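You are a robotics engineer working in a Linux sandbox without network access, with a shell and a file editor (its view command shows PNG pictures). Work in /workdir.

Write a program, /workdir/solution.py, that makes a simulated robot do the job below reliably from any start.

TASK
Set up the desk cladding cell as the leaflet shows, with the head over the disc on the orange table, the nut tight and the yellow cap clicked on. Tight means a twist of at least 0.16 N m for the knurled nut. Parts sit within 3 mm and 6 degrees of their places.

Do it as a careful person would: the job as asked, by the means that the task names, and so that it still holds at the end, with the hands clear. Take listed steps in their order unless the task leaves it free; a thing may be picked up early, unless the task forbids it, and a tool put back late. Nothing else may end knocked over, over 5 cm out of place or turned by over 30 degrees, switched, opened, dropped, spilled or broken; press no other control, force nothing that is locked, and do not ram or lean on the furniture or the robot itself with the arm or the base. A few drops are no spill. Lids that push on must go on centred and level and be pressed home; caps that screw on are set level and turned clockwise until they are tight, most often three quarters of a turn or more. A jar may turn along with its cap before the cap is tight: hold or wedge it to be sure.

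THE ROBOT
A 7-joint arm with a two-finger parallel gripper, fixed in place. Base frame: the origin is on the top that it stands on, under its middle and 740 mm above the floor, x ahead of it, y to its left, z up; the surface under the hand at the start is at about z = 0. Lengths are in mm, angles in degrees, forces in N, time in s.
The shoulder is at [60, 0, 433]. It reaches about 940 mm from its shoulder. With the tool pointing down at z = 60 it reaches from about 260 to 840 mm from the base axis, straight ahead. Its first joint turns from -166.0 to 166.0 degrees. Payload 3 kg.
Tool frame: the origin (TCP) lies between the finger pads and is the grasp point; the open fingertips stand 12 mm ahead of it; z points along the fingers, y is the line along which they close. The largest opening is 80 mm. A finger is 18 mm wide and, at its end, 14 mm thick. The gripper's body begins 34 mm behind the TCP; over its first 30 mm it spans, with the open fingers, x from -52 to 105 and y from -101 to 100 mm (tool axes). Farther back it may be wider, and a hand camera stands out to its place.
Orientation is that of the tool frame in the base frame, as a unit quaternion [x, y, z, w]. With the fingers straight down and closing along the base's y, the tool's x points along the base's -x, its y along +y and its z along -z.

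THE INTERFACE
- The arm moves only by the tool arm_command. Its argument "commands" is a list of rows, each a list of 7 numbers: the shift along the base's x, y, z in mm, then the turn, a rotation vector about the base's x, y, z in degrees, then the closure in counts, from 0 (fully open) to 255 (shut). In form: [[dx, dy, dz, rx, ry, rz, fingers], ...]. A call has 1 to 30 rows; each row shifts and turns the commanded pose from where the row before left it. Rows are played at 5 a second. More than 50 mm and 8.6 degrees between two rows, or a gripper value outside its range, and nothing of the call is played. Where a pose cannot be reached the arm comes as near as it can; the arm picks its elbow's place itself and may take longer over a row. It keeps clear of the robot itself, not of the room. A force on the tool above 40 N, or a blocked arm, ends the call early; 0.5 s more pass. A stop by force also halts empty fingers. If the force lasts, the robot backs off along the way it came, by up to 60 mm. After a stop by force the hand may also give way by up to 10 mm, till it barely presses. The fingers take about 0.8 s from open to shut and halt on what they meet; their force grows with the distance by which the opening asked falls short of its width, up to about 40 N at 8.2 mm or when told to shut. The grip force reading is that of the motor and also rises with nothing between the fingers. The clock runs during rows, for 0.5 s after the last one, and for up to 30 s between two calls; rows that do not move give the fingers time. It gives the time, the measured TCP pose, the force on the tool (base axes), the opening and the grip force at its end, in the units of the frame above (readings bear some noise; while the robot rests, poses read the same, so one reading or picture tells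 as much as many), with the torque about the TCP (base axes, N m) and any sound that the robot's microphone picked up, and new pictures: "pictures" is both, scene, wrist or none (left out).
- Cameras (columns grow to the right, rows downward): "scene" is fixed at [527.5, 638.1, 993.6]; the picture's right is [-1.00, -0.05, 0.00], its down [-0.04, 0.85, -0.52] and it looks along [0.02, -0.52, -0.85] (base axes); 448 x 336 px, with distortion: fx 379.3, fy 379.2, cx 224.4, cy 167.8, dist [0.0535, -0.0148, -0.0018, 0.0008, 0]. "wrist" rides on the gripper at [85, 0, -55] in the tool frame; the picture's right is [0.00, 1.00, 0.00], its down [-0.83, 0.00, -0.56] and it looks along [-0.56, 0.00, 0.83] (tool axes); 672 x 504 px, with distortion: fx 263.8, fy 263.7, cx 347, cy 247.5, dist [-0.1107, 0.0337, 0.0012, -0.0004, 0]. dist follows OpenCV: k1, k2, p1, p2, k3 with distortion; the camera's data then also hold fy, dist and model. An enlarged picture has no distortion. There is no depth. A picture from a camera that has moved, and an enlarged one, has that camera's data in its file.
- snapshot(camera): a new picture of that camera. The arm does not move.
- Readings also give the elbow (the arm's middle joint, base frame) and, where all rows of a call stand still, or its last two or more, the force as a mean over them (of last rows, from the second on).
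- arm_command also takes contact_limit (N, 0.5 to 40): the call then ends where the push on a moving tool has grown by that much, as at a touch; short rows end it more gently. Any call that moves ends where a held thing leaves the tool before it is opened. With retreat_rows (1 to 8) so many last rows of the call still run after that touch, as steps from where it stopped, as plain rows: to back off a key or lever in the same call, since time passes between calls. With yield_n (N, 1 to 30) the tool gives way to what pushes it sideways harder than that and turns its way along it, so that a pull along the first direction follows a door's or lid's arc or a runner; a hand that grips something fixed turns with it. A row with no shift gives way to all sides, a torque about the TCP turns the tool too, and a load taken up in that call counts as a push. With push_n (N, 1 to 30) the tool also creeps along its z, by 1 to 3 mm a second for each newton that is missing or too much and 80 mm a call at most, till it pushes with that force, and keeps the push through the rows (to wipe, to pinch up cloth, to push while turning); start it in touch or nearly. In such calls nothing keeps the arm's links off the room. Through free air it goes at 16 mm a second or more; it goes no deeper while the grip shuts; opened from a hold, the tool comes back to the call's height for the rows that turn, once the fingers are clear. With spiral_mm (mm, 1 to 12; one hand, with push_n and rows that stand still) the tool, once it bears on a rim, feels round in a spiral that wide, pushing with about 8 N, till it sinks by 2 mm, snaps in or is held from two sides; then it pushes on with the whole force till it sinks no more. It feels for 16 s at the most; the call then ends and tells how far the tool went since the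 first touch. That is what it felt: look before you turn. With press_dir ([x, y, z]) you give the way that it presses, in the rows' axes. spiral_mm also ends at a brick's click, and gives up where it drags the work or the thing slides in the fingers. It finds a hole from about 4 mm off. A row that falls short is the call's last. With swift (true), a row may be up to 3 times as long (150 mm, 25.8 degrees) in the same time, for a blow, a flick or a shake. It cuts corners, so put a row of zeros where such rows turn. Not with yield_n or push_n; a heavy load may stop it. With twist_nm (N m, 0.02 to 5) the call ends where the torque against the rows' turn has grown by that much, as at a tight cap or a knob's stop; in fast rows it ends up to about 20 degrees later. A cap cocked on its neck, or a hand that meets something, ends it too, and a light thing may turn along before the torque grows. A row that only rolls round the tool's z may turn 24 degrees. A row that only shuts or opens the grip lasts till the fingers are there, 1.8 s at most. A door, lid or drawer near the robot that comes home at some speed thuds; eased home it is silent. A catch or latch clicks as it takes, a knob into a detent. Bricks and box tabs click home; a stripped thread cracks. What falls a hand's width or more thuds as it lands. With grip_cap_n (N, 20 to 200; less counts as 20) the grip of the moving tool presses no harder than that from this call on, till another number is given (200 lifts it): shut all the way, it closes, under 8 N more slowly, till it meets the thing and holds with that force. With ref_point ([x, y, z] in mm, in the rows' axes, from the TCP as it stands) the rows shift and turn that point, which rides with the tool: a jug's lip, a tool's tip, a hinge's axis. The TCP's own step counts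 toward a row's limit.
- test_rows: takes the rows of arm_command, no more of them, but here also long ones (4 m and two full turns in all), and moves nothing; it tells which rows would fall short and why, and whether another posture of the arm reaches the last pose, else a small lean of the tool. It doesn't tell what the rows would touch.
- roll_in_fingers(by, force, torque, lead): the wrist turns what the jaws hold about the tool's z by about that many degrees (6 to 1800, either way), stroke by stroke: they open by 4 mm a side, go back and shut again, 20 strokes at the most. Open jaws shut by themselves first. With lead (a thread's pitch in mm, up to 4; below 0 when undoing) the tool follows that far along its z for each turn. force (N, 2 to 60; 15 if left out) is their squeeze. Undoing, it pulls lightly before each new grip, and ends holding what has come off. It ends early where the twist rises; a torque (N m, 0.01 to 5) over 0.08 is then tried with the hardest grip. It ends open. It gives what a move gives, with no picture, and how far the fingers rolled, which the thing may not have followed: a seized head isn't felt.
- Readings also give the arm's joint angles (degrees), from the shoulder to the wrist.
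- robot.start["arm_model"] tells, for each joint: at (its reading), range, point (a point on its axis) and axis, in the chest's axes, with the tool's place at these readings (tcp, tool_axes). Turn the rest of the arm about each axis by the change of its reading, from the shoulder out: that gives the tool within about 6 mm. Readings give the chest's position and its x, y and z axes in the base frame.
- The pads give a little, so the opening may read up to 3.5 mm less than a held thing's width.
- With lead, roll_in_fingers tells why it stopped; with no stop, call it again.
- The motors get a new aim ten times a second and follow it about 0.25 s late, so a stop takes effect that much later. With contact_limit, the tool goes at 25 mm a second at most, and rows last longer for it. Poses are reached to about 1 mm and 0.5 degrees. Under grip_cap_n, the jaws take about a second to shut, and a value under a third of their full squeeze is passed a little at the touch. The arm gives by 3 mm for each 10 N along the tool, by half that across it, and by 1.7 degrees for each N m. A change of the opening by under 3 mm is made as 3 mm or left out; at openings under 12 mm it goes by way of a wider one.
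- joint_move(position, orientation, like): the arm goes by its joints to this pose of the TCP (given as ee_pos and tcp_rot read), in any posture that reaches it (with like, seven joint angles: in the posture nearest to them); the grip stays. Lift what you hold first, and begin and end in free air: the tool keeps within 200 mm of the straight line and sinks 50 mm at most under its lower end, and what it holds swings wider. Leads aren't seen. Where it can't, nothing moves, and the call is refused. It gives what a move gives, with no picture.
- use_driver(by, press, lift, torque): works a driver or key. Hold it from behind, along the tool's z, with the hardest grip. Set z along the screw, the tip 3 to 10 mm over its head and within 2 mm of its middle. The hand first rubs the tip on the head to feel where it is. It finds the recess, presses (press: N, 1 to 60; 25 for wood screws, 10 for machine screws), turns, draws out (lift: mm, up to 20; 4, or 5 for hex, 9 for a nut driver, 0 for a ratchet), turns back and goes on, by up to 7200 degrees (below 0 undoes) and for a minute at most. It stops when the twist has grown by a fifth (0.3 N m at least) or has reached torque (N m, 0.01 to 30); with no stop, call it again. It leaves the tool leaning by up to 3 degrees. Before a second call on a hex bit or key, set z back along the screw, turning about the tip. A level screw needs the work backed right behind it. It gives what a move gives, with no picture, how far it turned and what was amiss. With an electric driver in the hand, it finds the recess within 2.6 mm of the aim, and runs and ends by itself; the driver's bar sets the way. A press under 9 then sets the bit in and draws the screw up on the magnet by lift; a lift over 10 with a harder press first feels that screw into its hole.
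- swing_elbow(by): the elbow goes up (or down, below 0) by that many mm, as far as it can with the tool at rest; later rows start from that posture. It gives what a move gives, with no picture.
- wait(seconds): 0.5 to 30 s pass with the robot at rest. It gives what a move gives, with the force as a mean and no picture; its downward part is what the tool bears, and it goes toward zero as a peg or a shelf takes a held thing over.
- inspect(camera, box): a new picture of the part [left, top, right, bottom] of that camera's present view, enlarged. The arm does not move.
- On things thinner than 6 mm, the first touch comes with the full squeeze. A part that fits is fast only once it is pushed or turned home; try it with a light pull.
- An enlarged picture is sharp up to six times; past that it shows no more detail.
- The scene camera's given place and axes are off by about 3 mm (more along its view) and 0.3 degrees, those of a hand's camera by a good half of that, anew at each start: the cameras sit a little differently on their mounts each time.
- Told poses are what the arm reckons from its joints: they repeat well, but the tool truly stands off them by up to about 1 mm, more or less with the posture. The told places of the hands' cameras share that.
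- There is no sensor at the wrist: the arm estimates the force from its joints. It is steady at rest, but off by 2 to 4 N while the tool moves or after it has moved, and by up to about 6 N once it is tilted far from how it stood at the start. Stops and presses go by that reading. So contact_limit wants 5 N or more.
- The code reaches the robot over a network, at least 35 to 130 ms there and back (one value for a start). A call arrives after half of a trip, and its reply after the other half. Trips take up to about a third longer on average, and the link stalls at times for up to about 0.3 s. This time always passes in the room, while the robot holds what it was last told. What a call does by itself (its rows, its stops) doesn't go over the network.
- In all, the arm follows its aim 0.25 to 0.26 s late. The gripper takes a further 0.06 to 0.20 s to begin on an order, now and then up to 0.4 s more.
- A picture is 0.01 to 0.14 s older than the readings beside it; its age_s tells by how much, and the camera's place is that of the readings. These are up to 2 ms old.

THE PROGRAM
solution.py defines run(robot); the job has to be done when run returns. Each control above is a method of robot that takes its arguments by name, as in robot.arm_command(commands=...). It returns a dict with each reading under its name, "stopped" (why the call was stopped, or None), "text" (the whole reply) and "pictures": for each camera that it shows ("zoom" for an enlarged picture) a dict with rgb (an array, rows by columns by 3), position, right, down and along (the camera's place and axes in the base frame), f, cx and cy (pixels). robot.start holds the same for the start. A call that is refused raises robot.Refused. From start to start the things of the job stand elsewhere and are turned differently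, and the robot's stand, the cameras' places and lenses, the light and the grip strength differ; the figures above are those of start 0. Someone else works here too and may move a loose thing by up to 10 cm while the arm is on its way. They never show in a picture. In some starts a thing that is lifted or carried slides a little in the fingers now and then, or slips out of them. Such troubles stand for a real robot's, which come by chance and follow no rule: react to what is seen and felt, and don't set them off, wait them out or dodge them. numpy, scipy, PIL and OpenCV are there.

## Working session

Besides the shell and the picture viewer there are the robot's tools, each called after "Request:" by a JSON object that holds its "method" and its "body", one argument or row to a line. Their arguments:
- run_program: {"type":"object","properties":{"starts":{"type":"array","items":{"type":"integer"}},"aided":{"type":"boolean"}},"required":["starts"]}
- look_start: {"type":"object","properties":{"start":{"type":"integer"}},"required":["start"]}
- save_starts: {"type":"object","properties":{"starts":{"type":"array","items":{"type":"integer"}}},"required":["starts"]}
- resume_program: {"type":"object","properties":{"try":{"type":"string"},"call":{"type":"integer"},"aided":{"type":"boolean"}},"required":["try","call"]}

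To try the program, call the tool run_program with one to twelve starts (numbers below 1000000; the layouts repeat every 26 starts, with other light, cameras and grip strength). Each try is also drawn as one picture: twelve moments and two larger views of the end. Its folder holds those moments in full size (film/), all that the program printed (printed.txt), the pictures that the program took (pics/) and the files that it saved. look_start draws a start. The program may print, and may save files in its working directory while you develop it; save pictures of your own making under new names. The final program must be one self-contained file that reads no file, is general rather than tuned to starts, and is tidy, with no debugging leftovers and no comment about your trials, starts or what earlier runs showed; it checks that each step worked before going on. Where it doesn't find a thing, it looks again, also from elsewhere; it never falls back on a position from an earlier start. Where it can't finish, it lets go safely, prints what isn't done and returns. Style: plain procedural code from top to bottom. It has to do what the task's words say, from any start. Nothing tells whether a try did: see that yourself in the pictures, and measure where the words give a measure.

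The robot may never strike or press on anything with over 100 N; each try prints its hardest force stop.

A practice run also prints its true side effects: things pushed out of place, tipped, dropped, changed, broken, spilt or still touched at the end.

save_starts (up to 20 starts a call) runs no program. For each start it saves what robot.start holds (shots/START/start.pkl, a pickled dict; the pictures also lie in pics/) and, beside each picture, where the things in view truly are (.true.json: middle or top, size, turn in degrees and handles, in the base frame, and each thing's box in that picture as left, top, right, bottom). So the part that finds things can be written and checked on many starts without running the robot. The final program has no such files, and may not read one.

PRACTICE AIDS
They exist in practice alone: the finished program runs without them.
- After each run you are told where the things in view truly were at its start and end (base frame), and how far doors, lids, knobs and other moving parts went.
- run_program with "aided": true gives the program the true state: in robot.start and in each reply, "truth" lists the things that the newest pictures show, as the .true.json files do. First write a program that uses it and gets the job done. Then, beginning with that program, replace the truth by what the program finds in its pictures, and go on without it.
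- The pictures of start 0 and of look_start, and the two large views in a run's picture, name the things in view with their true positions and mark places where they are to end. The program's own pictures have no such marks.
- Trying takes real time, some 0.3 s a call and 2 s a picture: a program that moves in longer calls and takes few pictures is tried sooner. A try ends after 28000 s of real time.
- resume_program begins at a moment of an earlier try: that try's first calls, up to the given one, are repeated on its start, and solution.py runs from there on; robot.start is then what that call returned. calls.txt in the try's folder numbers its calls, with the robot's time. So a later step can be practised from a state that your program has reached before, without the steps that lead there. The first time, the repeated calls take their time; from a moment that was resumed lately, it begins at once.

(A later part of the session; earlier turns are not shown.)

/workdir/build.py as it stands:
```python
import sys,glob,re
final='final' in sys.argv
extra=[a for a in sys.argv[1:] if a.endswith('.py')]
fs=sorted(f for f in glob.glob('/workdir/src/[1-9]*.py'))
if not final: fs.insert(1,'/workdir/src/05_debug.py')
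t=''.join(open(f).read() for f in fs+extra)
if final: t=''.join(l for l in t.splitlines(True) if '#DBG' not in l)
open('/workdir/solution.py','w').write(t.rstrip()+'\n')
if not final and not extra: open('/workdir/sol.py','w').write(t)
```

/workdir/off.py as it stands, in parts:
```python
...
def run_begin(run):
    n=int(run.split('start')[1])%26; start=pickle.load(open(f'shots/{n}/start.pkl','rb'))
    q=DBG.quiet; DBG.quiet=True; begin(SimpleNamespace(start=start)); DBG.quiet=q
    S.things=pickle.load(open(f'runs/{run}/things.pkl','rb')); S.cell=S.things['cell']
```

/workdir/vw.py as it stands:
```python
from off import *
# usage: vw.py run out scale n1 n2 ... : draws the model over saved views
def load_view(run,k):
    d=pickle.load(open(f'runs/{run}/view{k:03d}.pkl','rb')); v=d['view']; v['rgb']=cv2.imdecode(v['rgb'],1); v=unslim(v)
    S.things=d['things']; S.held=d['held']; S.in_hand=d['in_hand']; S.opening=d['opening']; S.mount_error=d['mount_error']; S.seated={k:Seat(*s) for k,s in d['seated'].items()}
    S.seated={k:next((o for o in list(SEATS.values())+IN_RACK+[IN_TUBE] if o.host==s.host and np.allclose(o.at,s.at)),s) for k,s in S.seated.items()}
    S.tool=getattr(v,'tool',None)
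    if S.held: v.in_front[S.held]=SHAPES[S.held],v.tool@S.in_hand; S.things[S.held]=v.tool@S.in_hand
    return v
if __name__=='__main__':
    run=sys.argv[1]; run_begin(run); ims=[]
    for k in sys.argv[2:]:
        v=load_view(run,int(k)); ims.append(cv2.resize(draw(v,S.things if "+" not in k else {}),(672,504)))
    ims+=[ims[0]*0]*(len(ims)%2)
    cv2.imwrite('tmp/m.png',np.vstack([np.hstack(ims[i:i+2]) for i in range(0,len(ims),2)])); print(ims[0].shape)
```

View /workdir/tmp/m.png

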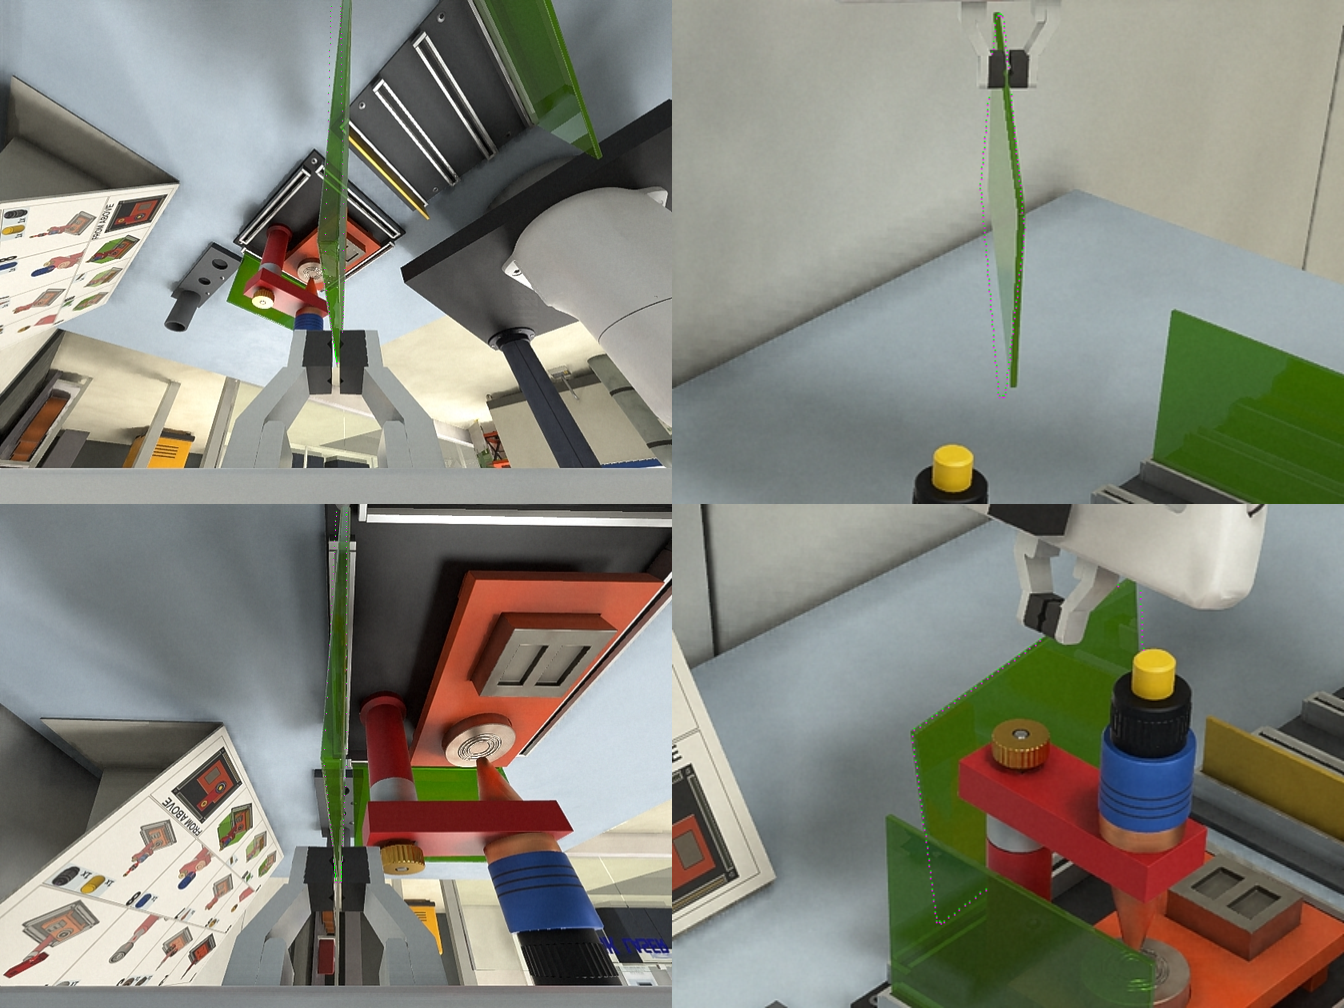

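```bash
cd /workdir && python3 build.py && rm -rf tmp/src_047 && cp -r src tmp/src_047
```

```text
(no output)
```

Request:
{"method": "run_program", "body": {
  "starts": [143,144,145,146,147,148,149,150,151,152,153,154]
}}

```text
start 143: the program ran to its end; ended at 1191 s after 537 calls; force stops 0; side effects: none; picture: runs/047_start143/film.png
truly, at the start (base frame, mm): workpiece disc middle [168.0, 755.0, 9.0], turned -117.0 degrees; small die block middle [458.0, 407.0, 12.0], turned -14.0 degrees; height collar middle [152.0, 492.0, 11.0], turned -75.0 degrees; head arm middle [325.0, 646.0, 11.0], turned 14.0 degrees; powder nozzle middle [470.0, 502.0, 43.0], turned -16.0 degrees; head body middle [245.0, 574.0, 24.0], turned 95.0 degrees; lens barrel middle [313.0, 503.0, 22.0], turned 74.0 degrees; green screen panel middle [325.0, 67.0, 69.0], turned 0.0 degrees; green screen panel middle [325.0, 11.0, 69.0], turned 0.0 degrees; green screen panel middle [325.0, 123.0, 69.0], turned 0.0 degrees; gold spatter guard middle [325.0, 179.0, 32.0], turned 0.0 degrees; knurled nut middle [329.0, 779.0, 8.0], turned 178.0 degrees; yellow dust cap middle [403.0, 722.0, 8.0], turned 88.0 degrees
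truly, at the end (base frame, mm): workpiece disc middle [288.0, 388.0, 47.0], turned -132.0 degrees; small die block middle [288.0, 308.0, 50.0], turned 90.0 degrees; height collar middle [368.0, 388.0, 111.0], turned -25.0 degrees; head arm middle [328.0, 388.0, 132.0], turned -90.0 degrees; powder nozzle middle [289.0, 388.0, 112.0], turned -74.0 degrees; head body middle [289.0, 388.0, 169.0], turned 76.0 degrees; lens barrel middle [288.0, 388.0, 205.0], turned 59.0 degrees; green screen panel middle [408.0, 350.0, 71.0], turned -90.0 degrees; green screen panel middle [311.0, 245.0, 71.0], turned 0.0 degrees; green screen panel middle [311.0, 455.0, 71.0], turned 0.0 degrees; gold spatter guard middle [212.0, 349.0, 34.0], turned -90.0 degrees; knurled nut middle [368.0, 388.0, 152.0], turned -139.0 degrees; yellow dust cap middle [287.0, 388.0, 226.0], turned 62.0 degrees
The cell is set up.

start 144: the program ran to its end; ended at 941 s after 444 calls; force stops 0; side effects: none; picture: runs/047_start144/film.png
truly, at the start (base frame, mm): workpiece disc middle [582.0, 191.0, 9.0], turned -104.0 degrees; small die block middle [509.0, -122.0, 12.0], turned -32.0 degrees; height collar middle [672.0, 285.0, 11.0], turned 124.0 degrees; head arm middle [788.0, 280.0, 11.0], turned -41.0 degrees; powder nozzle middle [556.0, 330.0, 43.0], turned -89.0 degrees; head body middle [607.0, 394.0, 24.0], turned 173.0 degrees; lens barrel middle [840.0, 235.0, 22.0], turned 119.0 degrees; green screen panel middle [242.0, -218.0, 69.0], turned -45.0 degrees; green screen panel middle [202.0, -257.0, 69.0], turned -45.0 degrees; green screen panel middle [281.0, -178.0, 69.0], turned -45.0 degrees; gold spatter guard middle [321.0, -138.0, 32.0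], turned -45.0 degrees; knurled nut middle [396.0, 217.0, 8.0], turned -65.0 degrees; yellow dust cap middle [573.0, 100.0, 8.0], turned 95.0 degrees
truly, at the end (base frame, mm): workpiece disc middle [442.0, 36.0, 47.0], turned 48.0 degrees; small die block middle [387.0, -21.0, 50.0], turned 45.0 degrees; height collar middle [500.0, -21.0, 111.0], turned 95.0 degrees; head arm middle [471.0, 7.0, 132.0], turned -135.0 degrees; powder nozzle middle [444.0, 35.0, 111.0], turned 138.0 degrees; head body middle [443.0, 36.0, 168.0], turned 117.0 degrees; lens barrel middle [443.0, 36.0, 204.0], turned -78.0 degrees; green screen panel middle [500.0, -77.0, 71.0], turned -135.0 degrees; green screen panel middle [358.0, -81.0, 71.0], turned -45.0 degrees; green screen panel middle [506.0, 67.0, 71.0], turned -45.0 degrees; gold spatter guard middle [361.0, 62.0, 34.0], turned -135.0 degrees; knurled nut middle [499.0, -21.0, 152.0], turned -95.0 degrees; yellow dust cap middle [442.0, 37.0, 226.0], turned -65.0 degrees
The cell is set up.

start 145: the program ran to its end; ended at 727 s after 269 calls; force stops 0; side effects: none; picture: runs/047_start145/film.png
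truly, at the start (base frame, mm): workpiece disc middle [472.0, 122.0, 9.0], turned -117.0 degrees; small die block middle [163.0, 355.0, 12.0], turned 10.0 degrees; height collar middle [93.0, 404.0, 11.0], turned 14.0 degrees; head arm middle [312.0, 654.0, 11.0], turned -162.0 degrees; powder nozzle middle [237.0, 449.0, 43.0], turned 179.0 degrees; head body middle [480.0, 530.0, 24.0], turned 157.0 degrees; lens barrel middle [490.0, 261.0, 22.0], turned 98.0 degrees; green screen panel middle [325.0, -33.0, 69.0], turned 0.0 degrees; green screen panel middle [325.0, -89.0, 69.0], turned 0.0 degrees; green screen panel middle [325.0, 23.0, 69.0], turned 0.0 degrees; gold spatter guard middle [325.0, 79.0, 32.0], turned 0.0 degrees; knurled nut middle [474.0, 606.0, 8.0], turned 110.0 degrees; yellow dust cap middle [244.0, 468.0, 8.0], turned 151.0 degrees
truly, at the end (base frame, mm): workpiece disc middle [370.0, 234.0, 17.0], turned -89.0 degrees; small die block middle [163.0, 355.0, 12.0], turned 10.0 degrees; height collar middle [93.0, 404.0, 11.0], turned 14.0 degrees; head arm middle [312.0, 654.0, 11.0], turned -162.0 degrees; powder nozzle middle [237.0, 449.0, 43.0], turned 179.0 degrees; head body middle [480.0, 530.0, 24.0], turned 157.0 degrees; lens barrel middle [490.0, 261.0, 22.0], turned 98.0 degrees; green screen panel middle [325.0, -33.0, 69.0], turned 0.0 degrees; green screen panel middle [325.0, -89.0, 69.0], turned 0.0 degrees; green screen panel middle [325.0, 23.0, 69.0], turned 0.0 degrees; gold spatter guard middle [325.0, 79.0, 32.0], turned 0.0 degrees; knurled nut middle [474.0, 606.0, 8.0], turned 110.0 degrees; yellow dust cap middle [244.0, 468.0, 8.0], turned 151.0 degrees
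Gave up: the disc could not be put in its place
Not done: disc, block, collar, arm, nut, nozzle, body, lens, cap, panel 1, panel 2, panel 3, guard

start 146: the program ran to its end; ended at 636 s after 320 calls; force stops 0; side effects: none; picture: runs/047_start146/film.png
truly, at the start (base frame, mm): workpiece disc middle [460.0, 218.0, 9.0], turned 89.0 degrees; small die block middle [555.0, 186.0, 12.0], turned -58.0 degrees; height collar middle [809.0, 267.0, 11.0], turned -167.0 degrees; head arm middle [598.0, 342.0, 11.0], turned 105.0 degrees; powder nozzle middle [603.0, 104.0, 43.0], turned 85.0 degrees; head body middle [577.0, -129.0, 24.0], turned -32.0 degrees; lens barrel middle [667.0, 241.0, 22.0], turned -111.0 degrees; green screen panel middle [242.0, -218.0, 69.0], turned -45.0 degrees; green screen panel middle [202.0, -257.0, 69.0], turned -45.0 degrees; green screen panel middle [281.0, -178.0, 69.0], turned -45.0 degrees; gold spatter guard middle [321.0, -138.0, 32.0], turned -45.0 degrees; knurled nut middle [325.0, 127.0, 8.0], turned -154.0 degrees; yellow dust cap middle [831.0, 156.0, 8.0], turned -149.0 degrees
truly, at the end (base frame, mm): workpiece disc middle [443.0, 36.0, 47.0], turned -30.0 degrees; small die block middle [386.0, -21.0, 50.0], turned 45.0 degrees; height collar middle [499.0, -21.0, 111.0], turned 51.0 degrees; head arm middle [471.0, 7.0, 132.0], turned -135.0 degrees; powder nozzle middle [603.0, 104.0, 43.0], turned 85.0 degrees; head body middle [577.0, -129.0, 24.0], turned -32.0 degrees; lens barrel middle [667.0, 241.0, 22.0], turned -111.0 degrees; green screen panel middle [242.0, -218.0, 69.0], turned -45.0 degrees; green screen panel middle [202.0, -257.0, 69.0], turned -45.0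 degrees; green screen panel middle [281.0, -178.0, 69.0], turned -45.0 degrees; gold spatter guard middle [321.0, -138.0, 32.0], turned -45.0 degrees; knurled nut middle [428.0, 301.0, 8.0], turned 113.0 degrees; yellow dust cap middle [831.0, 156.0, 8.0], turned -149.0 degrees
Gave up: the nut could not be put in its place
Not done: nut, nozzle, body, lens, cap, panel 1, panel 2, panel 3, guard

start 147: the program ran to its end; ended at 1052 s after 498 calls; force stops 0; side effects: none; picture: runs/047_start147/film.png
truly, at the start (base frame, mm): workpiece disc middle [148.0, 368.0, 9.0], turned 104.0 degrees; small die block middle [28.0, 628.0, 12.0], turned 118.0 degrees; height collar middle [108.0, 558.0, 11.0], turned -2.0 degrees; head arm middle [302.0, 664.0, 11.0], turned -6.0 degrees; powder nozzle middle [185.0, 501.0, 43.0], turned -119.0 degrees; head body middle [277.0, 539.0, 24.0], turned 98.0 degrees; lens barrel middle [519.0, 365.0, 22.0], turned 41.0 degrees; green screen panel middle [325.0, 67.0, 69.0], turned 0.0 degrees; green screen panel middle [325.0, 11.0, 69.0], turned 0.0 degrees; green screen panel middle [325.0, 123.0, 69.0], turned 0.0 degrees; gold spatter guard middle [325.0, 179.0, 32.0], turned 0.0 degrees; knurled nut middle [174.0, 706.0, 8.0], turned -24.0 degrees; yellow dust cap middle [361.0, 769.0, 8.0], turned -161.0 degrees
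truly, at the end (base frame, mm): workpiece disc middle [288.0, 388.0, 47.0], turned 8.0 degrees; small die block middle [288.0, 308.0, 50.0], turned 90.0 degrees; height collar middle [368.0, 387.0, 111.0], turned -37.0 degrees; head arm middle [328.0, 388.0, 132.0], turned -90.0 degrees; powder nozzle middle [289.0, 388.0, 111.0], turned 139.0 degrees; head body middle [288.0, 388.0, 168.0], turned -144.0 degrees; lens barrel middle [287.0, 389.0, 204.0], turned 54.0 degrees; green screen panel middle [408.0, 349.0, 71.0], turned -90.0 degrees; green screen panel middle [309.0, 245.0, 71.0], turned 0.0 degrees; green screen panel middle [309.0, 455.0, 71.0], turned 0.0 degrees; gold spatter guard middle [212.0, 350.0, 34.0], turned -90.0 degrees; knurled nut middle [368.0, 388.0, 152.0], turned 161.0 degrees; yellow dust cap middle [287.0, 389.0, 226.0], turned -20.0 degrees
The cell is set up.

start 148: the program ran to its end; ended at 1055 s after 508 calls; force stops 0; side effects: none; picture: runs/047_start148/film.png
truly, at the start (base frame, mm): workpiece disc middle [774.0, -277.0, 9.0], turned -86.0 degrees; small die block middle [655.0, -167.0, 12.0], turned 88.0 degrees; height collar middle [515.0, 24.0, 11.0], turned -14.0 degrees; head arm middle [754.0, -58.0, 11.0], turned -140.0 degrees; powder nozzle middle [536.0, -347.0, 43.0], turned 100.0 degrees; head body middle [684.0, -255.0, 24.0], turned -171.0 degrees; lens barrel middle [536.0, -103.0, 22.0], turned -52.0 degrees; green screen panel middle [117.0, -275.0, 69.0], turned -90.0 degrees; green screen panel middle [61.0, -275.0, 69.0], turned -90.0 degrees; green screen panel middle [173.0, -275.0, 69.0], turned -90.0 degrees; gold spatter guard middle [229.0, -275.0, 32.0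], turned -90.0 degrees; knurled nut middle [810.0, -211.0, 8.0], turned -69.0 degrees; yellow dust cap middle [778.0, -334.0, 8.0], turned -27.0 degrees
truly, at the end (base frame, mm): workpiece disc middle [437.0, -238.0, 47.0], turned 137.0 degrees; small die block middle [358.0, -238.0, 50.0], turned 0.0 degrees; height collar middle [438.0, -318.0, 111.0], turned 80.0 degrees; head arm middle [438.0, -278.0, 132.0], turned 180.0 degrees; powder nozzle middle [438.0, -239.0, 111.0], turned 131.0 degrees; head body middle [438.0, -237.0, 168.0], turned -176.0 degrees; lens barrel middle [438.0, -236.0, 204.0], turned -67.0 degrees; green screen panel middle [401.0, -358.0, 71.0], turned 180.0 degrees; green screen panel middle [295.0, -261.0, 71.0], turned -90.0 degrees; green screen panel middle [505.0, -261.0, 71.0], turned -90.0 degrees; gold spatter guard middle [400.0, -162.0, 34.0], turned 180.0 degrees; knurled nut middle [438.0, -318.0, 152.0], turned -23.0 degrees; yellow dust cap middle [438.0, -235.0, 226.0], turned 101.0 degrees
The cell is set up.

start 149: the program ran to its end; ended at 1004 s after 463 calls; force stops 0; side effects: none; picture: runs/047_start149/film.png
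truly, at the start (base frame, mm): workpiece disc middle [420.0, 580.0, 9.0], turned -30.0 degrees; small die block middle [283.0, 306.0, 12.0], turned -112.0 degrees; height collar middle [76.0, 309.0, 11.0], turned 97.0 degrees; head arm middle [282.0, 480.0, 11.0], turned -10.0 degrees; powder nozzle middle [476.0, 336.0, 43.0], turned 1.0 degrees; head body middle [193.0, 339.0, 24.0], turned -61.0 degrees; lens barrel middle [111.0, 400.0, 22.0], turned -65.0 degrees; green screen panel middle [325.0, -133.0, 69.0], turned 0.0 degrees; green screen panel middle [325.0, -189.0, 69.0], turned 0.0 degrees; green screen panel middle [325.0, -77.0, 69.0], turned 0.0 degrees; gold spatter guard middle [325.0, -21.0, 32.0], turned 0.0 degrees; knurled nut middle [160.0, 597.0, 8.0], turned 151.0 degrees; yellow dust cap middle [494.0, 352.0, 8.0], turned -131.0 degrees
truly, at the end (base frame, mm): workpiece disc middle [288.0, 188.0, 47.0], turned -15.0 degrees; small die block middle [288.0, 108.0, 50.0], turned -90.0 degrees; height collar middle [368.0, 188.0, 111.0], turned 29.0 degrees; head arm middle [328.0, 188.0, 132.0], turned -90.0 degrees; powder nozzle middle [289.0, 188.0, 111.0], turned 179.0 degrees; head body middle [287.0, 188.0, 168.0], turned -72.0 degrees; lens barrel middle [286.0, 187.0, 204.0], turned -108.0 degrees; green screen panel middle [408.0, 151.0, 71.0], turned -90.0 degrees; green screen panel middle [311.0, 45.0, 71.0], turned 0.0 degrees; green screen panel middle [309.0, 255.0, 71.0], turned 0.0 degrees; gold spatter guard middle [212.0, 151.0, 34.0], turned -90.0 degrees; knurled nut middle [368.0, 188.0, 152.0], turned 163.0 degrees; yellow dust cap middle [286.0, 187.0, 226.0], turned 77.0 degrees
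The cell is set up.

start 150: the program ran to its end; ended at 1039 s after 497 calls; force stops 0; side effects: none; picture: runs/047_start150/film.png
truly, at the start (base frame, mm): workpiece disc middle [391.0, -40.0, 9.0], turned 134.0 degrees; small die block middle [198.0, -455.0, 12.0], turned 147.0 degrees; height collar middle [633.0, -161.0, 11.0], turned -67.0 degrees; head arm middle [720.0, -344.0, 11.0], turned 112.0 degrees; powder nozzle middle [615.0, -436.0, 43.0], turned 55.0 degrees; head body middle [324.0, -389.0, 24.0], turned 130.0 degrees; lens barrel middle [415.0, -189.0, 22.0], turned 162.0 degrees; green screen panel middle [-33.0, -275.0, 69.0], turned -90.0 degrees; green screen panel middle [-89.0, -275.0, 69.0], turned -90.0 degrees; green screen panel middle [23.0, -275.0, 69.0], turned -90.0 degrees; gold spatter guard middle [79.0, -275.0, 32.0], turned -90.0 degrees; knurled nut middle [566.0, -232.0, 8.0], turned -11.0 degrees; yellow dust cap middle [482.0, -143.0, 8.0], turned -117.0 degrees
truly, at the end (base frame, mm): workpiece disc middle [288.0, -238.0, 47.0], turned 86.0 degrees; small die block middle [208.0, -238.0, 50.0], turned -180.0 degrees; height collar middle [288.0, -318.0, 111.0], turned -143.0 degrees; head arm middle [288.0, -278.0, 132.0], turned 180.0 degrees; powder nozzle middle [288.0, -239.0, 111.0], turned 52.0 degrees; head body middle [289.0, -238.0, 168.0], turned 152.0 degrees; lens barrel middle [289.0, -237.0, 204.0], turned 147.0 degrees; green screen panel middle [249.0, -358.0, 71.0], turned -180.0 degrees; green screen panel middle [145.0, -260.0, 71.0], turned -90.0 degrees; green screen panel middle [355.0, -261.0, 71.0], turned -90.0 degrees; gold spatter guard middle [250.0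, -162.0, 34.0], turned -180.0 degrees; knurled nut middle [288.0, -318.0, 152.0], turned 72.0 degrees; yellow dust cap middle [289.0, -237.0, 226.0], turned -52.0 degrees
The cell is set up.

start 151: the program ran to its end; ended at 958 s after 457 calls; force stops 0; side effects: none; picture: runs/047_start151/film.png
truly, at the start (base frame, mm): workpiece disc middle [445.0, -209.0, 9.0], turned -126.0 degrees; small die block middle [376.0, -105.0, 12.0], turned -71.0 degrees; height collar middle [605.0, -125.0, 11.0], turned -24.0 degrees; head arm middle [758.0, -375.0, 11.0], turned -51.0 degrees; powder nozzle middle [760.0, -216.0, 43.0], turned -21.0 degrees; head body middle [529.0, -154.0, 24.0], turned -112.0 degrees; lens barrel middle [502.0, -427.0, 22.0], turned 144.0 degrees; green screen panel middle [17.0, -275.0, 69.0], turned -90.0 degrees; green screen panel middle [-39.0, -275.0, 69.0], turned -90.0 degrees; green screen panel middle [73.0, -275.0, 69.0], turned -90.0 degrees; gold spatter guard middle [129.0, -275.0, 32.0], turned -90.0 degrees; knurled nut middle [703.0, -205.0, 8.0], turned 2.0 degrees; yellow dust cap middle [660.0, -30.0, 8.0], turned 109.0 degrees; leaflet middle [577.0, -565.0, 133.0], turned 179.0 degrees
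truly, at the end (base frame, mm): workpiece disc middle [338.0, -238.0, 47.0], turned 127.0 degrees; small die block middle [258.0, -238.0, 50.0], turned 180.0 degrees; height collar middle [338.0, -317.0, 111.0], turned -73.0 degrees; head arm middle [338.0, -278.0, 132.0], turned 180.0 degrees; powder nozzle middle [338.0, -239.0, 111.0], turned -64.0 degrees; head body middle [339.0, -238.0, 168.0], turned -26.0 degrees; lens barrel middle [339.0, -237.0, 204.0], turned 141.0 degrees; green screen panel middle [299.0, -358.0, 71.0], turned -180.0 degrees; green screen panel middle [195.0, -261.0, 71.0], turned -90.0 degrees; green screen panel middle [405.0, -261.0, 71.0], turned -90.0 degrees; gold spatter guard middle [299.0, -162.0, 34.0], turned 180.0 degrees; knurled nut middle [338.0, -318.0, 152.0], turned 165.0 degrees; yellow dust cap middle [339.0, -236.0, 226.0], turned -1.0 degrees
The cell is set up.

start 152: the program ran to its end; ended at 1056 s after 517 calls; force stops 0; side effects: none; picture: runs/047_start152/film.png
truly, at the start (base frame, mm): workpiece disc middle [541.0, 157.0, 9.0], turned 5.0 degrees; small die block middle [388.0, 56.0, 12.0], turned -23.0 degrees; height collar middle [205.0, 186.0, 11.0], turned -148.0 degrees; head arm middle [283.0, 293.0, 11.0], turned 86.0 degrees; powder nozzle middle [131.0, 391.0, 43.0], turned 85.0 degrees; head body middle [254.0, 490.0, 24.0], turned 104.0 degrees; lens barrel middle [516.0, 481.0, 22.0], turned -127.0 degrees; green screen panel middle [833.0, 325.0, 69.0], turned 90.0 degrees; green screen panel middle [889.0, 325.0, 69.0], turned 90.0 degrees; green screen panel middle [777.0, 325.0, 69.0], turned 90.0 degrees; gold spatter guard middle [721.0, 325.0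, 32.0], turned 90.0 degrees; knurled nut middle [251.0, 65.0, 8.0], turned 30.0 degrees; yellow dust cap middle [421.0, 475.0, 8.0], turned -14.0 degrees
truly, at the end (base frame, mm): workpiece disc middle [512.0, 288.0, 47.0], turned 20.0 degrees; small die block middle [592.0, 288.0, 50.0], turned 0.0 degrees; height collar middle [512.0, 369.0, 111.0], turned 171.0 degrees; head arm middle [512.0, 328.0, 132.0], turned 0.0 degrees; powder nozzle middle [512.0, 289.0, 111.0], turned 12.0 degrees; head body middle [512.0, 288.0, 168.0], turned 160.0 degrees; lens barrel middle [512.0, 287.0, 204.0], turned -129.0 degrees; green screen panel middle [551.0, 408.0, 71.0], turned -180.0 degrees; green screen panel middle [655.0, 309.0, 71.0], turned 90.0 degrees; green screen panel middle [445.0, 309.0, 71.0], turned -90.0 degrees; gold spatter guard middle [550.0, 213.0, 34.0], turned 180.0 degrees; knurled nut middle [512.0, 368.0, 152.0], turned 136.0 degrees; yellow dust cap middle [512.0, 286.0, 226.0], turned 36.0 degrees
The cell is set up.

start 153: the program ran to its end; ended at 1155 s after 517 calls; force stops 0; side effects: none; picture: runs/047_start153/film.png
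truly, at the start (base frame, mm): workpiece disc middle [268.0, 83.0, 9.0], turned 42.0 degrees; small die block middle [794.0, 133.0, 12.0], turned 134.0 degrees; height collar middle [429.0, 116.0, 11.0], turned 166.0 degrees; head arm middle [453.0, 193.0, 11.0], turned -130.0 degrees; powder nozzle middle [699.0, 50.0, 43.0], turned 63.0 degrees; head body middle [458.0, 318.0, 24.0], turned 166.0 degrees; lens barrel middle [495.0, -142.0, 22.0], turned -103.0 degrees; green screen panel middle [207.0, -253.0, 69.0], turned -45.0 degrees; green screen panel middle [167.0, -293.0, 69.0], turned -45.0 degrees; green screen panel middle [246.0, -213.0, 69.0], turned -45.0 degrees; gold spatter guard middle [286.0, -174.0, 32.0], turned -45.0 degrees; knurled nut middle [646.0, 191.0, 8.0], turned -108.0 degrees; yellow dust cap middle [716.0, 366.0, 8.0], turned -49.0 degrees
truly, at the end (base frame, mm): workpiece disc middle [408.0, 0.0, 47.0], turned -5.0 degrees; small die block middle [351.0, -56.0, 50.0], turned -135.0 degrees; height collar middle [463.0, -56.0, 111.0], turned -128.0 degrees; head arm middle [436.0, -28.0, 132.0], turned -135.0 degrees; powder nozzle middle [408.0, 0.0, 112.0], turned 171.0 degrees; head body middle [407.0, 1.0, 169.0], turned 179.0 degrees; lens barrel middle [407.0, 2.0, 204.0], turned -72.0 degrees; green screen panel middle [465.0, -112.0, 71.0], turned -135.0 degrees; green screen panel middle [322.0, -117.0, 71.0], turned -45.0 degrees; green screen panel middle [471.0, 32.0, 71.0], turned -45.0 degrees; gold spatter guard middle [327.0, 27.0, 34.0], turned -135.0 degrees; knurled nut middle [464.0, -56.0, 152.0], turned 57.0 degrees; yellow dust cap middle [406.0, 2.0, 226.0], turned 23.0 degrees
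The cell is set up.

start 154: the program ran to its end; ended at 1000 s after 471 calls; force stops 0; side effects: none; picture: runs/047_start154/film.png
truly, at the start (base frame, mm): workpiece disc middle [681.0, 417.0, 9.0], turned 163.0 degrees; small die block middle [647.0, 12.0, 12.0], turned 161.0 degrees; height collar middle [282.0, 74.0, 11.0], turned -171.0 degrees; head arm middle [785.0, 324.0, 11.0], turned -129.0 degrees; powder nozzle middle [690.0, 201.0, 43.0], turned 169.0 degrees; head body middle [546.0, -151.0, 24.0], turned -85.0 degrees; lens barrel middle [620.0, 331.0, 22.0], turned -1.0 degrees; green screen panel middle [277.0, -182.0, 69.0], turned -45.0 degrees; green screen panel middle [238.0, -222.0, 69.0], turned -45.0 degrees; green screen panel middle [317.0, -143.0, 69.0], turned -45.0 degrees; gold spatter guard middle [356.0, -103.0, 32.0], turned -45.0 degrees; knurled nut middle [404.0, 271.0, 8.0], turned 17.0 degrees; yellow dust cap middle [811.0, 135.0, 8.0], turned -75.0 degrees
truly, at the end (base frame, mm): workpiece disc middle [478.0, 71.0, 47.0], turned 141.0 degrees; small die block middle [422.0, 14.0, 50.0], turned 45.0 degrees; height collar middle [534.0, 15.0, 111.0], turned -133.0 degrees; head arm middle [506.0, 43.0, 132.0], turned -135.0 degrees; powder nozzle middle [479.0, 70.0, 111.0], turned 149.0 degrees; head body middle [479.0, 71.0, 168.0], turned -8.0 degrees; lens barrel middle [478.0, 71.0, 204.0], turned -20.0 degrees; green screen panel middle [536.0, -41.0, 71.0], turned -135.0 degrees; green screen panel middle [393.0, -46.0, 71.0], turned -45.0 degrees; green screen panel middle [541.0, 102.0, 71.0], turned -45.0 degrees; gold spatter guard middle [397.0, 98.0, 34.0], turned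 -135.0 degrees; knurled nut middle [535.0, 14.0, 152.0], turned -21.0 degrees; yellow dust cap middle [478.0, 71.0, 226.0], turned 172.0 degrees
The cell is set up.
```

```bash
cd /workdir; python3 lg.py '047_start145' | cut -c1-220 | head -120
```

```text
== 047_start145
0 patch cell [284.29 261.41 44.] 14321.7
0 patch cell [280.85 265.87 44.] 15145.33
2 patch cell [285.89 251.66 44.] 16929.24
18 calibration 0.76 [-0.84 1.4 1.82 -0.06 -0.11 -0.06] [83.33 0.12 -53.51]
33 register plate 0.73 [-0.24 -0.87 -1.29] [0.73 0.73 0.52 0.46]
33 register plate 0.74 [-0. -0. -0.03] [0.74 0.74 0.46 0.46]
33 guess arm [312.33 654.27 10.76] 0.85 325.69 unseen
33 guess body [479.61 529.94 23.82] 0.72 196.93 unseen
33 guess nozzle [236.58 448.64 42.83] 0.6 163.47 unseen
33 guess cap [243.63 468.19 7.95] 0.6 118.59 unseen
33 guess nut [474.21 605.41 7.49] 0.71 105.54 unseen
33 guess lens [489.6 260.35 21.79] 0.73 158.69 unseen
33 guess disc [470.84 121.3 8.95] 0.75 126.11 unseen
33 guess block [162.56 354.87 11.79] 0.64 296.19 unseen
33 guess collar [92.26 404.27 10.78] 0.59 176.76 unseen
33 plan disc to cell final cost 0.0 0.0 0.0 grip [0. 0. 17.] leans [0 0] askew [0 0] drop 0.0
62 cocked 0.01 [-0.68 0.1 0.]
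62 part disc share 0.77 0.78 moved [0.78 0.96 -0.23] [-1.08 -1.03 0.]
62 mark disc 0.73 True
65 cocked -0.02 [0.01 1.23 0.03]
65 part disc share 0.73 0.71 moved [0.08 -0.21 0.04] [-0.16 0.17 -0.05]
65 mark disc 0.76 True
68 grip disc 55.6 55.2 [1. 0.9 0.8]
73 . [443.4 195.9 142.5] heard: thud stopped: the held thing left the tool
73 posture off [-6. 10. -1. -3. -1. -7. -49.]
73 TROUBLE the disc slipped in the fingers
92 check block 0.66 330.86
92 check collar 0.61 192.42
92 check arm 0.85 327.43
92 check nut 0.71 104.84
92 check nozzle 0.61 179.41
92 check body 0.73 204.16
92 check lens 0.73 158.05
92 check cap 0.61 127.31
92 guess disc [470.04 193.71 9.01] 0.66 116.62 unseen
92 plan disc to cell final cost 0.0 0.0 0.0 grip [0. 0. 17.] leans [0 0] askew [0 0] drop 0.0
104 cocked -0.0 [-0.32 -0.11 -0.01]
104 part disc share 0.76 0.78 moved [0.46 0.26 -0.13] [-0.69 -1.27 -0.06]
104 mark disc 0.64 True
107 cocked -0.0 [0.16 0.02 -0.05]
107 part disc share 0.74 0.73 moved [-0.03 0.04 -0.13] [0.29 0.15 -0.04]
107 mark disc 0.76 True
110 grip disc 55.6 55.7 [0.9 0.3 0.5]
117 . [409.1 257.1 197.3] heard: thud stopped: the held thing left the tool
117 posture off [-14. 26. -2. -10. -1. -16. -147.]
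117 TROUBLE the disc slipped in the fingers
134 check block 0.66 325.79
134 check collar 0.59 175.21
134 check arm 0.84 324.88
134 check nut 0.69 97.33
134 check nozzle 0.6 165.8
134 check body 0.72 194.71
134 check lens 0.73 159.65
134 check cap 0.61 127.94
134 guess disc [404.95 570.66 9.01] 0.37 -22.32 unseen
134 novelties [(array([375. 248.]) 0.246) (array([373. 218.]) 0.246) (array([215. 152.]) 0.053) (array([403. 158.]) 0.047) (array([471. 498.]) 0.046) (array([411. 586.]) 0.045)]
149 closer disc [374.76 248.12 20.] views 38 3 [(0.73 106) (0.73 108) (0.73 105)]
149 mark disc 0.73 True
149 found disc [370.13 233.49 15.26] unseen
149 TROUBLE there is no way to take the disc
193 check block 0.66 323.53
193 check collar 0.59 177.17
193 check arm 0.84 327.14
193 check nut 0.72 107.45
193 check nozzle 0.61 173.84
193 check body 0.74 207.88
193 check lens 0.73 157.08
193 check cap 0.59 112.63
193 guess disc [585.28 384.04 28.18] 0.47 1.85 unseen
193 novelties [(array([373. 218.]) 0.245) (array([375. 250.]) 0.234) (array([309. 40.]) 0.072) (array([277. 330.]) 0.051) (array([399. 40.]) 0.04) (array([413. 584.]) 0.033)]
205 closer disc [372.76 218.12 20.] views 47 3 [(0.75 126) (0.75 125) (0.71 108)]
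205 mark disc 0.7 True
205 found disc [369.84 234.23 14.9] unseen
205 TROUBLE there is no way to take the disc
252 check block 0.67 346.53
252 check collar 0.59 172.55
252 check arm 0.84 320.91
252 check nut 0.71 102.0
252 check nozzle 0.61 178.37
252 check body 0.72 191.97
252 check lens 0.72 155.24
252 check cap 0.61 130.69
252 novelties [(array([371. 250.]) 0.237) (array([371. 216.]) 0.237) (array([259. 328.]) 0.066) (array([347. 318.]) 0.059) (array([209. 338.]) 0.046) (array([323. 44.]) 0.042)]
267 closer disc [370.76 250.12 20.] views 56 3 [(0.76 119) (0.76 118) (0.73 108)]
267 mark disc 0.73 True
267 found disc [370.02 233.42 15.02] unseen
267 TROUBLE there is no way to take the disc
312 check block 0.66 328.36
312 check collar 0.6 179.71
312 check arm 0.85 331.2
312 check nut 0.71 104.69
312 check nozzle 0.6 171.7
312 check body 0.72 198.22
312 check lens 0.73 160.6
312 check cap 0.6 120.2
312 guess disc [579.03 383.78 27.68] 0.47 1.68 unseen
312 novelties [(array([371. 218.]) 0.245) (array([375. 248.]) 0.245) (array([345. 324.]) 0.074) (array([289. 332.]) 0.058) (array([211. 350.]) 0.052) (array([311. 42.]) 0.048)]
325 closer disc [370.76 218.12 20.] views 65 3 [(0.75 127) (0.75 127) (0.77 132)]
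325 mark disc 0.7 True
325 found disc [369.71 234. 14.66] unseen
325 TROUBLE there is no way to take the disc
372 check block 0.65 320.64
372 check collar 0.6 177.63
372 check arm 0.84 320.89
372 check nut 0.71 103.16
372 check nozzle 0.58 150.62
372 check body 0.72 199.03
372 check lens 0.74 163.98
372 check cap 0.61 125.54
372 guess disc [405.25 570.31 9.01] 0.41 -11.4 unseen
372 novelties [(array([373. 218.]) 0.242) (array([375. 250.]) 0.239) (array([345. 324.]) 0.088) (array([291. 330.]) 0.049) (array([309. 44.]) 0.048) (array([389. 138.]) 0.048)]
386 closer disc [372.76 218.12 20.] views 74 3 [(0.74 121) (0.73 117)]
386 mark disc 0.7 True
386 found disc [369.9 234.09 15.23] unseen
386 TROUBLE there is no way to take the disc
432 check block 0.67 345.21
432 check collar 0.58 164.97
432 check arm 0.84 323.6
432 check nut 0.72 109.57
```

```bash
cd /workdir && python3 lg.py '047_start146' 'plan|TROUBLE|found|closer|part nut|held nut|grip|push|mark|at seat|rolled|short' | awk '/plan nut/{f=1} f' | uniq | cut -c1-220 | head -100
```

```text
232 plan nut to cell final cost 0.65 0.65 0.0 grip [0. 0. 11.5] leans [0 0] askew [0 0] drop 0.0
240 part nut share 0.81 0.83 moved [-0.4 2.37 0.57] [-0.21 -0.23 -0.]
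243 part nut share 0.82 0.82 moved [0.04 0.01 -0.1] [-0.05 0.11 -0.]
246 grip nut 27.7 26.9 [0.2 -0.2 1.]
254 TROUBLE the nut slipped in the fingers
283 closer nut [291.54 139.55 20.] views 58 3 [(0.7 235)]
283 found nut [282.77 140.09 13.66] unseen
283 plan nut to None stopover cost 14.33 3.31 7.02 grip [0. 0. 11.5] leans [20 45] askew [0 0] drop 0.0
313 part nut share 0.82 0.84 moved [-0.75 1.14 0.42] [0.29 -0.1 -0.01]
316 part nut share 0.82 0.82 moved [-0.07 0.07 -0.11] [0.07 -0.02 -0.02]
319 grip nut 27.7 26.5 [1.3 -0.6 1.]
322 refused 3 [44. 18. -8. 162. 139. 22. -173.] [40. 50. -0. 101. -3. 74. -2.] it found no way there; nothing moved
328 held nut share 0.72 1 moved [1.2 0.01 -0.25] [0. 0.54 0.] first 0.72 0.74 unseen
329 TROUBLE the nut slipped in the fingers
348 plan nut to cell final cost 0.0 0.0 0.0 grip [0. 0. 11.5] leans [0 0] askew [0 0] drop 0.0
357 part nut share 0.7 0.71 moved [-1.21 1.82 0.84] [-4.25 179.87 0.08]
357 TROUBLE the nut lies a little differently
359 plan nut to None stopover cost 29.57 1.07 7.15 grip [0. 0. 0.] leans [30 46] askew [0 0] drop 0.0
379 part nut share 0.75 0.76 moved [1.02 0.02 -0.07] [-0.28 0.1 -0.01]
381 part nut share 0.79 0.83 moved [-0.36 -0.04 -0.42] [-0.09 0.15 -0.]
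385 grip nut 27.7 26.5 [0.5 2.3 0.4]
389 TROUBLE the nut slipped in the fingers
410 plan nut to cell final cost 0.5 0.0 0.0 grip [0. 0. 15.] leans [0 0] askew [0 0] drop 0.0
419 part nut share 0.72 0.73 moved [-1.19 1.81 0.69] [2.15 -179.9 -0.22]
419 TROUBLE the nut lies a little differently
422 plan nut to None stopover cost 31.67 2.4 5.91 grip [0. 0. 0.] leans [50 26] askew [0 0] drop 0.0
440 part nut share 0.88 0.91 moved [1.15 0.08 -2.75] [-2.14 178.79 1.37]
440 TROUBLE the nut lies a little differently
442 plan nut to cell final cost 5.53 2.53 2.5 grip [0. 0. 15.] leans [1 0] askew [0 0] drop 0.0
460 part nut share 0.74 0.75 moved [-0.67 0.41 2.14] [2.15 -178.81 -1.36]
460 TROUBLE the nut lies a little differently
462 plan nut to None stopover cost 31.67 2.4 5.91 grip [-5.5 0. 0.] leans [50 26] askew [0 0] drop 0.0
482 part nut share 0.83 0.86 moved [0.69 -0.53 -1.63] [-2.17 179.91 -0.04]
482 TROUBLE the nut lies a little differently
484 plan nut to None stopover cost 7.47 0.24 0.24 grip [0. 0. 15.] leans [10 10] askew [0 0] drop 0.0
503 part nut share 0.74 0.76 moved [-0.92 0.21 -1.11] [-0.04 0.3 0.01]
506 part nut share 0.77 0.78 moved [0.15 0.2 -0.54] [0.34 -0.06 0.01]
509 grip nut 27.7 26.1 [-0.9 0.4 1.]
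511 held nut share 0.7 1 moved [0.27 0.01 -0.3] [0. -0.26 0.] first 0.7 0.72 unseen
514 held nut share 0.69 1 moved [0.02 0.02 -0.04] [-0.01 -0.23 -0.] first 0.69 0.72 unseen
518 short [0.32 0.27 -1.4] [1.4 1.3 0.1]
522 part nut share 0.75 0.76 moved [0.11 0.33 0.55] [-127.74 126.68 0.15]
522 plan nut to None stopover cost 31.57 1.07 7.15 grip [0. 0. 0.] leans [30 46] askew [0 0] drop 0.0
542 part nut share 0.74 0.75 moved [1.07 -0.28 0.13] [-0.38 0.09 -0.01]
545 part nut share 0.78 0.83 moved [0.17 0.03 0.08] [-0.07 -0.02 -0.01]
548 grip nut 27.7 26.5 [0.7 1.7 0.6]
555 held nut share 0.84 1 moved [-0.52 0.01 1.52] [-0.06 1.09 0.04] first 0.84 0.72 unseen
558 held nut share 0.81 1 moved [-0.32 -0.03 0.27] [-0.04 0.02 0.02] first 0.81 0.66 unseen
562 short [0.52 0.41 -0.15] [2.3 0.2 1.1]
566 part nut share 0.58 0.59 moved [0.67 -0.81 0.21] [-1.52 177.24 0.1]
566 plan nut to None stopover cost 13.83 0.97 6.36 grip [0. 0. 11.5] leans [27 35] askew [0 0] drop 0.0
585 part nut share 0.79 0.8 moved [4.15 0.01 0.26] [3.15 -177.16 -0.02]
585 TROUBLE the nut lies a little differently
587 plan nut to None stopover cost 14.36 0.83 7.02 grip [0. 0. 11.5] leans [20 45] askew [0 0] drop 0.0
607 part nut share 0.77 0.8 moved [-1.9 0.61 -0.13] [0. -0.03 -0.5]
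610 part nut share 0.79 0.81 moved [0.22 0.14 -0.39] [-0. 0.15 0.27]
613 grip nut 27.7 26.5 [0.8 1.1 2.2]
619 held nut share 0.73 1 moved [0.75 0.01 -0.22] [-0. 0.43 -0.] first 0.73 0.76 unseen
621 held nut share 0.75 1 moved [-0.11 0.03 0.1] [0. -0.15 0.] first 0.75 0.77 unseen
625 short [-0.54 0.11 1.47] [-0.1 2.4 2.2]
629 part nut share 0.83 0.86 moved [3.47 3.7 0.69] [-0.21 -0.04 -0.03]
```

```bash
cd /workdir && grep -E "view [0-9]+$|part nut|closer nut|guess nut" runs/047_start146/log.txt | awk '/view/{v=$NF} /nut/{print v, $0}' | cut -c1-140; cat src/50_fitting.py | sed -n 1,98p
```

```text
19 [32s 90r] guess nut [324.76 124.85   7.53] 0.79 205.02 unseen
48 [240s 449r] part nut share 0.81 0.83 moved [-0.4   2.37  0.57] [-0.21 -0.23 -0.  ]
49 [243s 452r] part nut share 0.82 0.82 moved [ 0.04  0.01 -0.1 ] [-0.05  0.11 -0.  ]
55 [270s 503r] guess nut [281.7  138.93  12.45] 0.66 114.54 unseen
235)] [283s 527r] closer nut [291.54 139.55  20.  ] views 58 3 [(0.7, 235)]
59 [313s 559r] part nut share 0.82 0.84 moved [-0.75  1.14  0.42] [ 0.29 -0.1  -0.01]
60 [316s 561r] part nut share 0.82 0.82 moved [-0.07  0.07 -0.11] [ 0.07 -0.02 -0.02]
68 [348s 594r] guess nut [457.79 329.7    7.33] 0.57 68.58 unseen
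69 [357s 602r] part nut share 0.7 0.71 moved [-1.21  1.82  0.84] [ -4.25 179.87   0.08]
70 [379s 630r] part nut share 0.75 0.76 moved [ 1.02  0.02 -0.07] [-0.28  0.1  -0.01]
71 [381s 632r] part nut share 0.79 0.83 moved [-0.36 -0.04 -0.42] [-0.09  0.15 -0.  ]
77 [410s 659r] guess nut [452.52 307.98   7.21] 0.59 80.13 unseen
78 [419s 667r] part nut share 0.72 0.73 moved [-1.19  1.81  0.69] [   2.15 -179.9    -0.22]
79 [440s 710r] part nut share 0.88 0.91 moved [ 1.15  0.08 -2.75] [ -2.14 178.79   1.37]
80 [460s 738r] part nut share 0.74 0.75 moved [-0.67  0.41  2.14] [   2.15 -178.81   -1.36]
81 [482s 793r] part nut share 0.83 0.86 moved [ 0.69 -0.53 -1.63] [ -2.17 179.91  -0.04]
82 [503s 854r] part nut share 0.74 0.76 moved [-0.92  0.21 -1.11] [-0.04  0.3   0.01]
83 [506s 857r] part nut share 0.77 0.78 moved [ 0.15  0.2  -0.54] [ 0.34 -0.06  0.01]
88 [522s 877r] part nut share 0.75 0.76 moved [0.11 0.33 0.55] [-127.74  126.68    0.15]
89 [542s 949r] part nut share 0.74 0.75 moved [ 1.07 -0.28  0.13] [-0.38  0.09 -0.01]
90 [545s 952r] part nut share 0.78 0.83 moved [0.17 0.03 0.08] [-0.07 -0.02 -0.01]
95 [566s 972r] part nut share 0.58 0.59 moved [ 0.67 -0.81  0.21] [ -1.52 177.24   0.1 ]
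96 [585s 1040r] part nut share 0.79 0.8 moved [4.15 0.01 0.26] [   3.15 -177.16   -0.02]
97 [607s 1117r] part nut share 0.77 0.8 moved [-1.9   0.61 -0.13] [ 0.   -0.03 -0.5 ]
98 [610s 1121r] part nut share 0.79 0.81 moved [ 0.22  0.14 -0.39] [-0.    0.15  0.27]
103 [629s 1143r] part nut share 0.83 0.86 moved [3.47 3.7  0.69] [-0.21 -0.04 -0.03]


# ---------------------------------------------------------------- fitting solids to pictures

def outline(name, T):
    return apply(T, skin(SHAPES[name], 12))


def in_sight(view, name, points):
    """Which points lie in the picture with no other known thing in front of them."""
    eye = view.T[:3, 3]
    pixels = project(view, points)
    keep = in_picture(view, pixels)
    if view.mask is not None and keep.any():
        keep &= sample(view.mask, pixels)[:, 0] > 0.5
    ignored = SHEETS + ROOM + [S.held] + (FIXED if name in FIXED else ["cell"])
    others = {other: (SHAPES[other], T) for other, T in S.things.items() if other not in ignored}
    for other, (shape, T) in {**others, **view.in_front}.items():
        if other != name and keep.any():
            ray, offset = unit(points - eye), apply(T, middle(shape)) - eye
            near = keep & (np.linalg.norm(np.cross(ray, offset), axis=1) < radius(shape) + 1)
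            keep[near] = ~hidden(shape, unapply(T, points[near]), unapply(T, eye))
    return keep


def edges_in_view(view, name, T):
    """The edges of a thing that a view should show. Of a sheet only the outline counts."""
    shape, eye = SHAPES[name], unapply(T, view.T[:3, 3])
    points, directions = edges(shape, eye, np.clip(radius(shape) / 25, 1, 4))
    keep = in_sight(view, name, apply(T, points))
    if name in SHEETS:
        outward = points - middle(shape)
        on_face = np.abs(outward) > skin(shape, 6).max(0) - middle(shape) - 0.01
        keep &= (on_face & (outward * (eye - points) > 0)).sum(1) < 2
    return points[keep], directions[keep]


def copies(name, views):
    """Copies of the views to fit a thing to. A sheet is also told from the bright rails behind it by hue alone."""
    return [SimpleNamespace(**{**vars(view), "soft": soft, "first": view.T}) for view in views
            for soft in ([view.soft / view.soft.sum(2, keepdims=True)] if name in SHEETS else []) + [view.soft]]


def edge_offsets(view, points, directions, reach):
    """For each edge point: the way across the edge, how far that way the picture's edge lies, and its clearness."""
    across = unit(np.cross(points - view.T[:3, 3], directions))
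    pitch = max(np.median(unapply(view.T, points)[:, 2]) / view.f, reach / 25, 0.12)
    reach = max(reach, 1.5 * pitch)
    steps = pitch * np.arange(-int(reach / pitch) - 2, int(reach / pitch) + 3)
    here = project(view, points)
    sideways, along = project(view, points + across) - here, project(view, points + directions * 1.5 * pitch) - here
    profile = sum(sample(view.soft, (here + k * along)[:, None] + steps[:, None] * sideways[:, None]) for k in (-1, 0, 1))
    slope = np.linalg.norm(profile[:, 2:] - profile[:, :-2], axis=2) / profile.mean((1, 2))[:, None]
    before, peak, after, steps = slope[:, :-2], slope[:, 1:-1], slope[:, 2:], steps[2:-2]
    score = (peak >= before) * (peak > after) * (peak > 0.045) * np.minimum(peak, 0.4) * np.exp(-3 * (steps / reach) ** 2)
    best = np.arange(len(points)), score.argmax(1)
    between = 0.5 * (before - after)[best] / (before - 2 * peak + after - 1e-6)[best]
    offset = steps[best[1]] + pitch * np.clip(between, -0.5, 0.5)
    return across, offset, (score[best] > 0) * np.minimum(peak[best] / 0.12, 1) / (1 + (2.5 * offset / reach) ** 2) ** 2


def levers(points, across, centre):
    """How the edges move across themselves with a shift and with a turn, in degrees, about a centre."""
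    return np.concatenate([across, np.radians(np.cross(points - centre, across))], 1)


def fit(name, guess, views, doubt, reach=4, axes=np.eye(3), slack=0.15, mount_doubt=0.001):
    """The pose T that best explains the views, with the share and the surplus length of edges that they confirm.

    doubt tells how far the guess may be off in shifts along, and turns about, the given axes. Each view's
    camera may be off by the slack, and all of them alike by mount_doubt; that error is given too.
    """
    views, frame = copies(name, views), np.kron(np.eye(2), axes)
    camera_doubt = np.kron([max(slack, view.slack) for view in views] + [mount_doubt], [1, 1, 1, 0.1, 0.1, 0.1])
    prior = block_diag(np.diag(camera_doubt ** -2.0), frame @ np.diag(np.asarray(doubt, float) ** -2) @ frame.T)
    centre, steps, T = apply(guess, middle(SHAPES[name])), np.zeros((len(views) + 2, 6)), guess
    for k, reach in enumerate(np.geomspace(reach, 0.7, 9 if reach < 7 else 15)):
        if k % 3 == 0:
            outlines = [edges_in_view(view, name, T) for view in views]
        normal, pull, shown = prior.copy(), -prior @ steps.ravel(), []
        for i, (view, (points, directions)) in enumerate(zip(views, outlines)):
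            if len(points) > 20:
                world = apply(T, points)
                across, offset, weight = edge_offsets(view, world, directions @ T[:3, :3].T, reach)
                shown.append(np.sqrt(weight))
                J = np.zeros((len(points), len(steps), 6))
                J[:, i] = J[:, -2] = -levers(unapply(view.T, world), across @ view.T[:3, :3], 0)
                J[:, -1] = levers(world, across, centre + steps[-1, :3])
                J, weight = J.reshape(len(points), -1), 2 * weight / max(reach, 1)
                normal, pull = normal + J.T @ (J * weight[:, None]), pull + J.T @ (weight * offset)
        steps += np.linalg.solve(normal, pull).reshape(-1, 6)
        T = about(centre, steps[-1]) @ guess
        for view, step in zip(views, steps):
            view.T = view.first @ nudge(step + steps[-2])
    newest = shown[-1].mean() if shown else 0
    shown = np.concatenate(shown + [np.zeros(5)])
    return SimpleNamespace(T=T, share=shown.mean(), newest=newest, surplus=(shown - 0.45).sum(), mount_error=steps[-2])
```

```bash
cd /workdir && cat > t65.py <<'E'
from vw import *
run=sys.argv[1]; run_begin(run); ims=[]
for k in sys.argv[2:]:
    v=load_view(run,int(k)); im=cv2.resize(v.rgb[...,::-1].copy(),(336,252),interpolation=cv2.INTER_AREA); cv2.putText(im,k,(5,20),0,0.6,(0,0,255),2); ims.append(im)
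ims+=[ims[0]*0]*(-len(ims)%4)
cv2.imwrite('tmp/m.png',np.vstack([np.hstack(ims[i:i+4]) for i in range(0,len(ims),4)]))
E
python3 t65.py 047_start146 48 69 70 71 78 79 80 81 82 83 88 89 95 96 97 103
```

```text
(no output)
```

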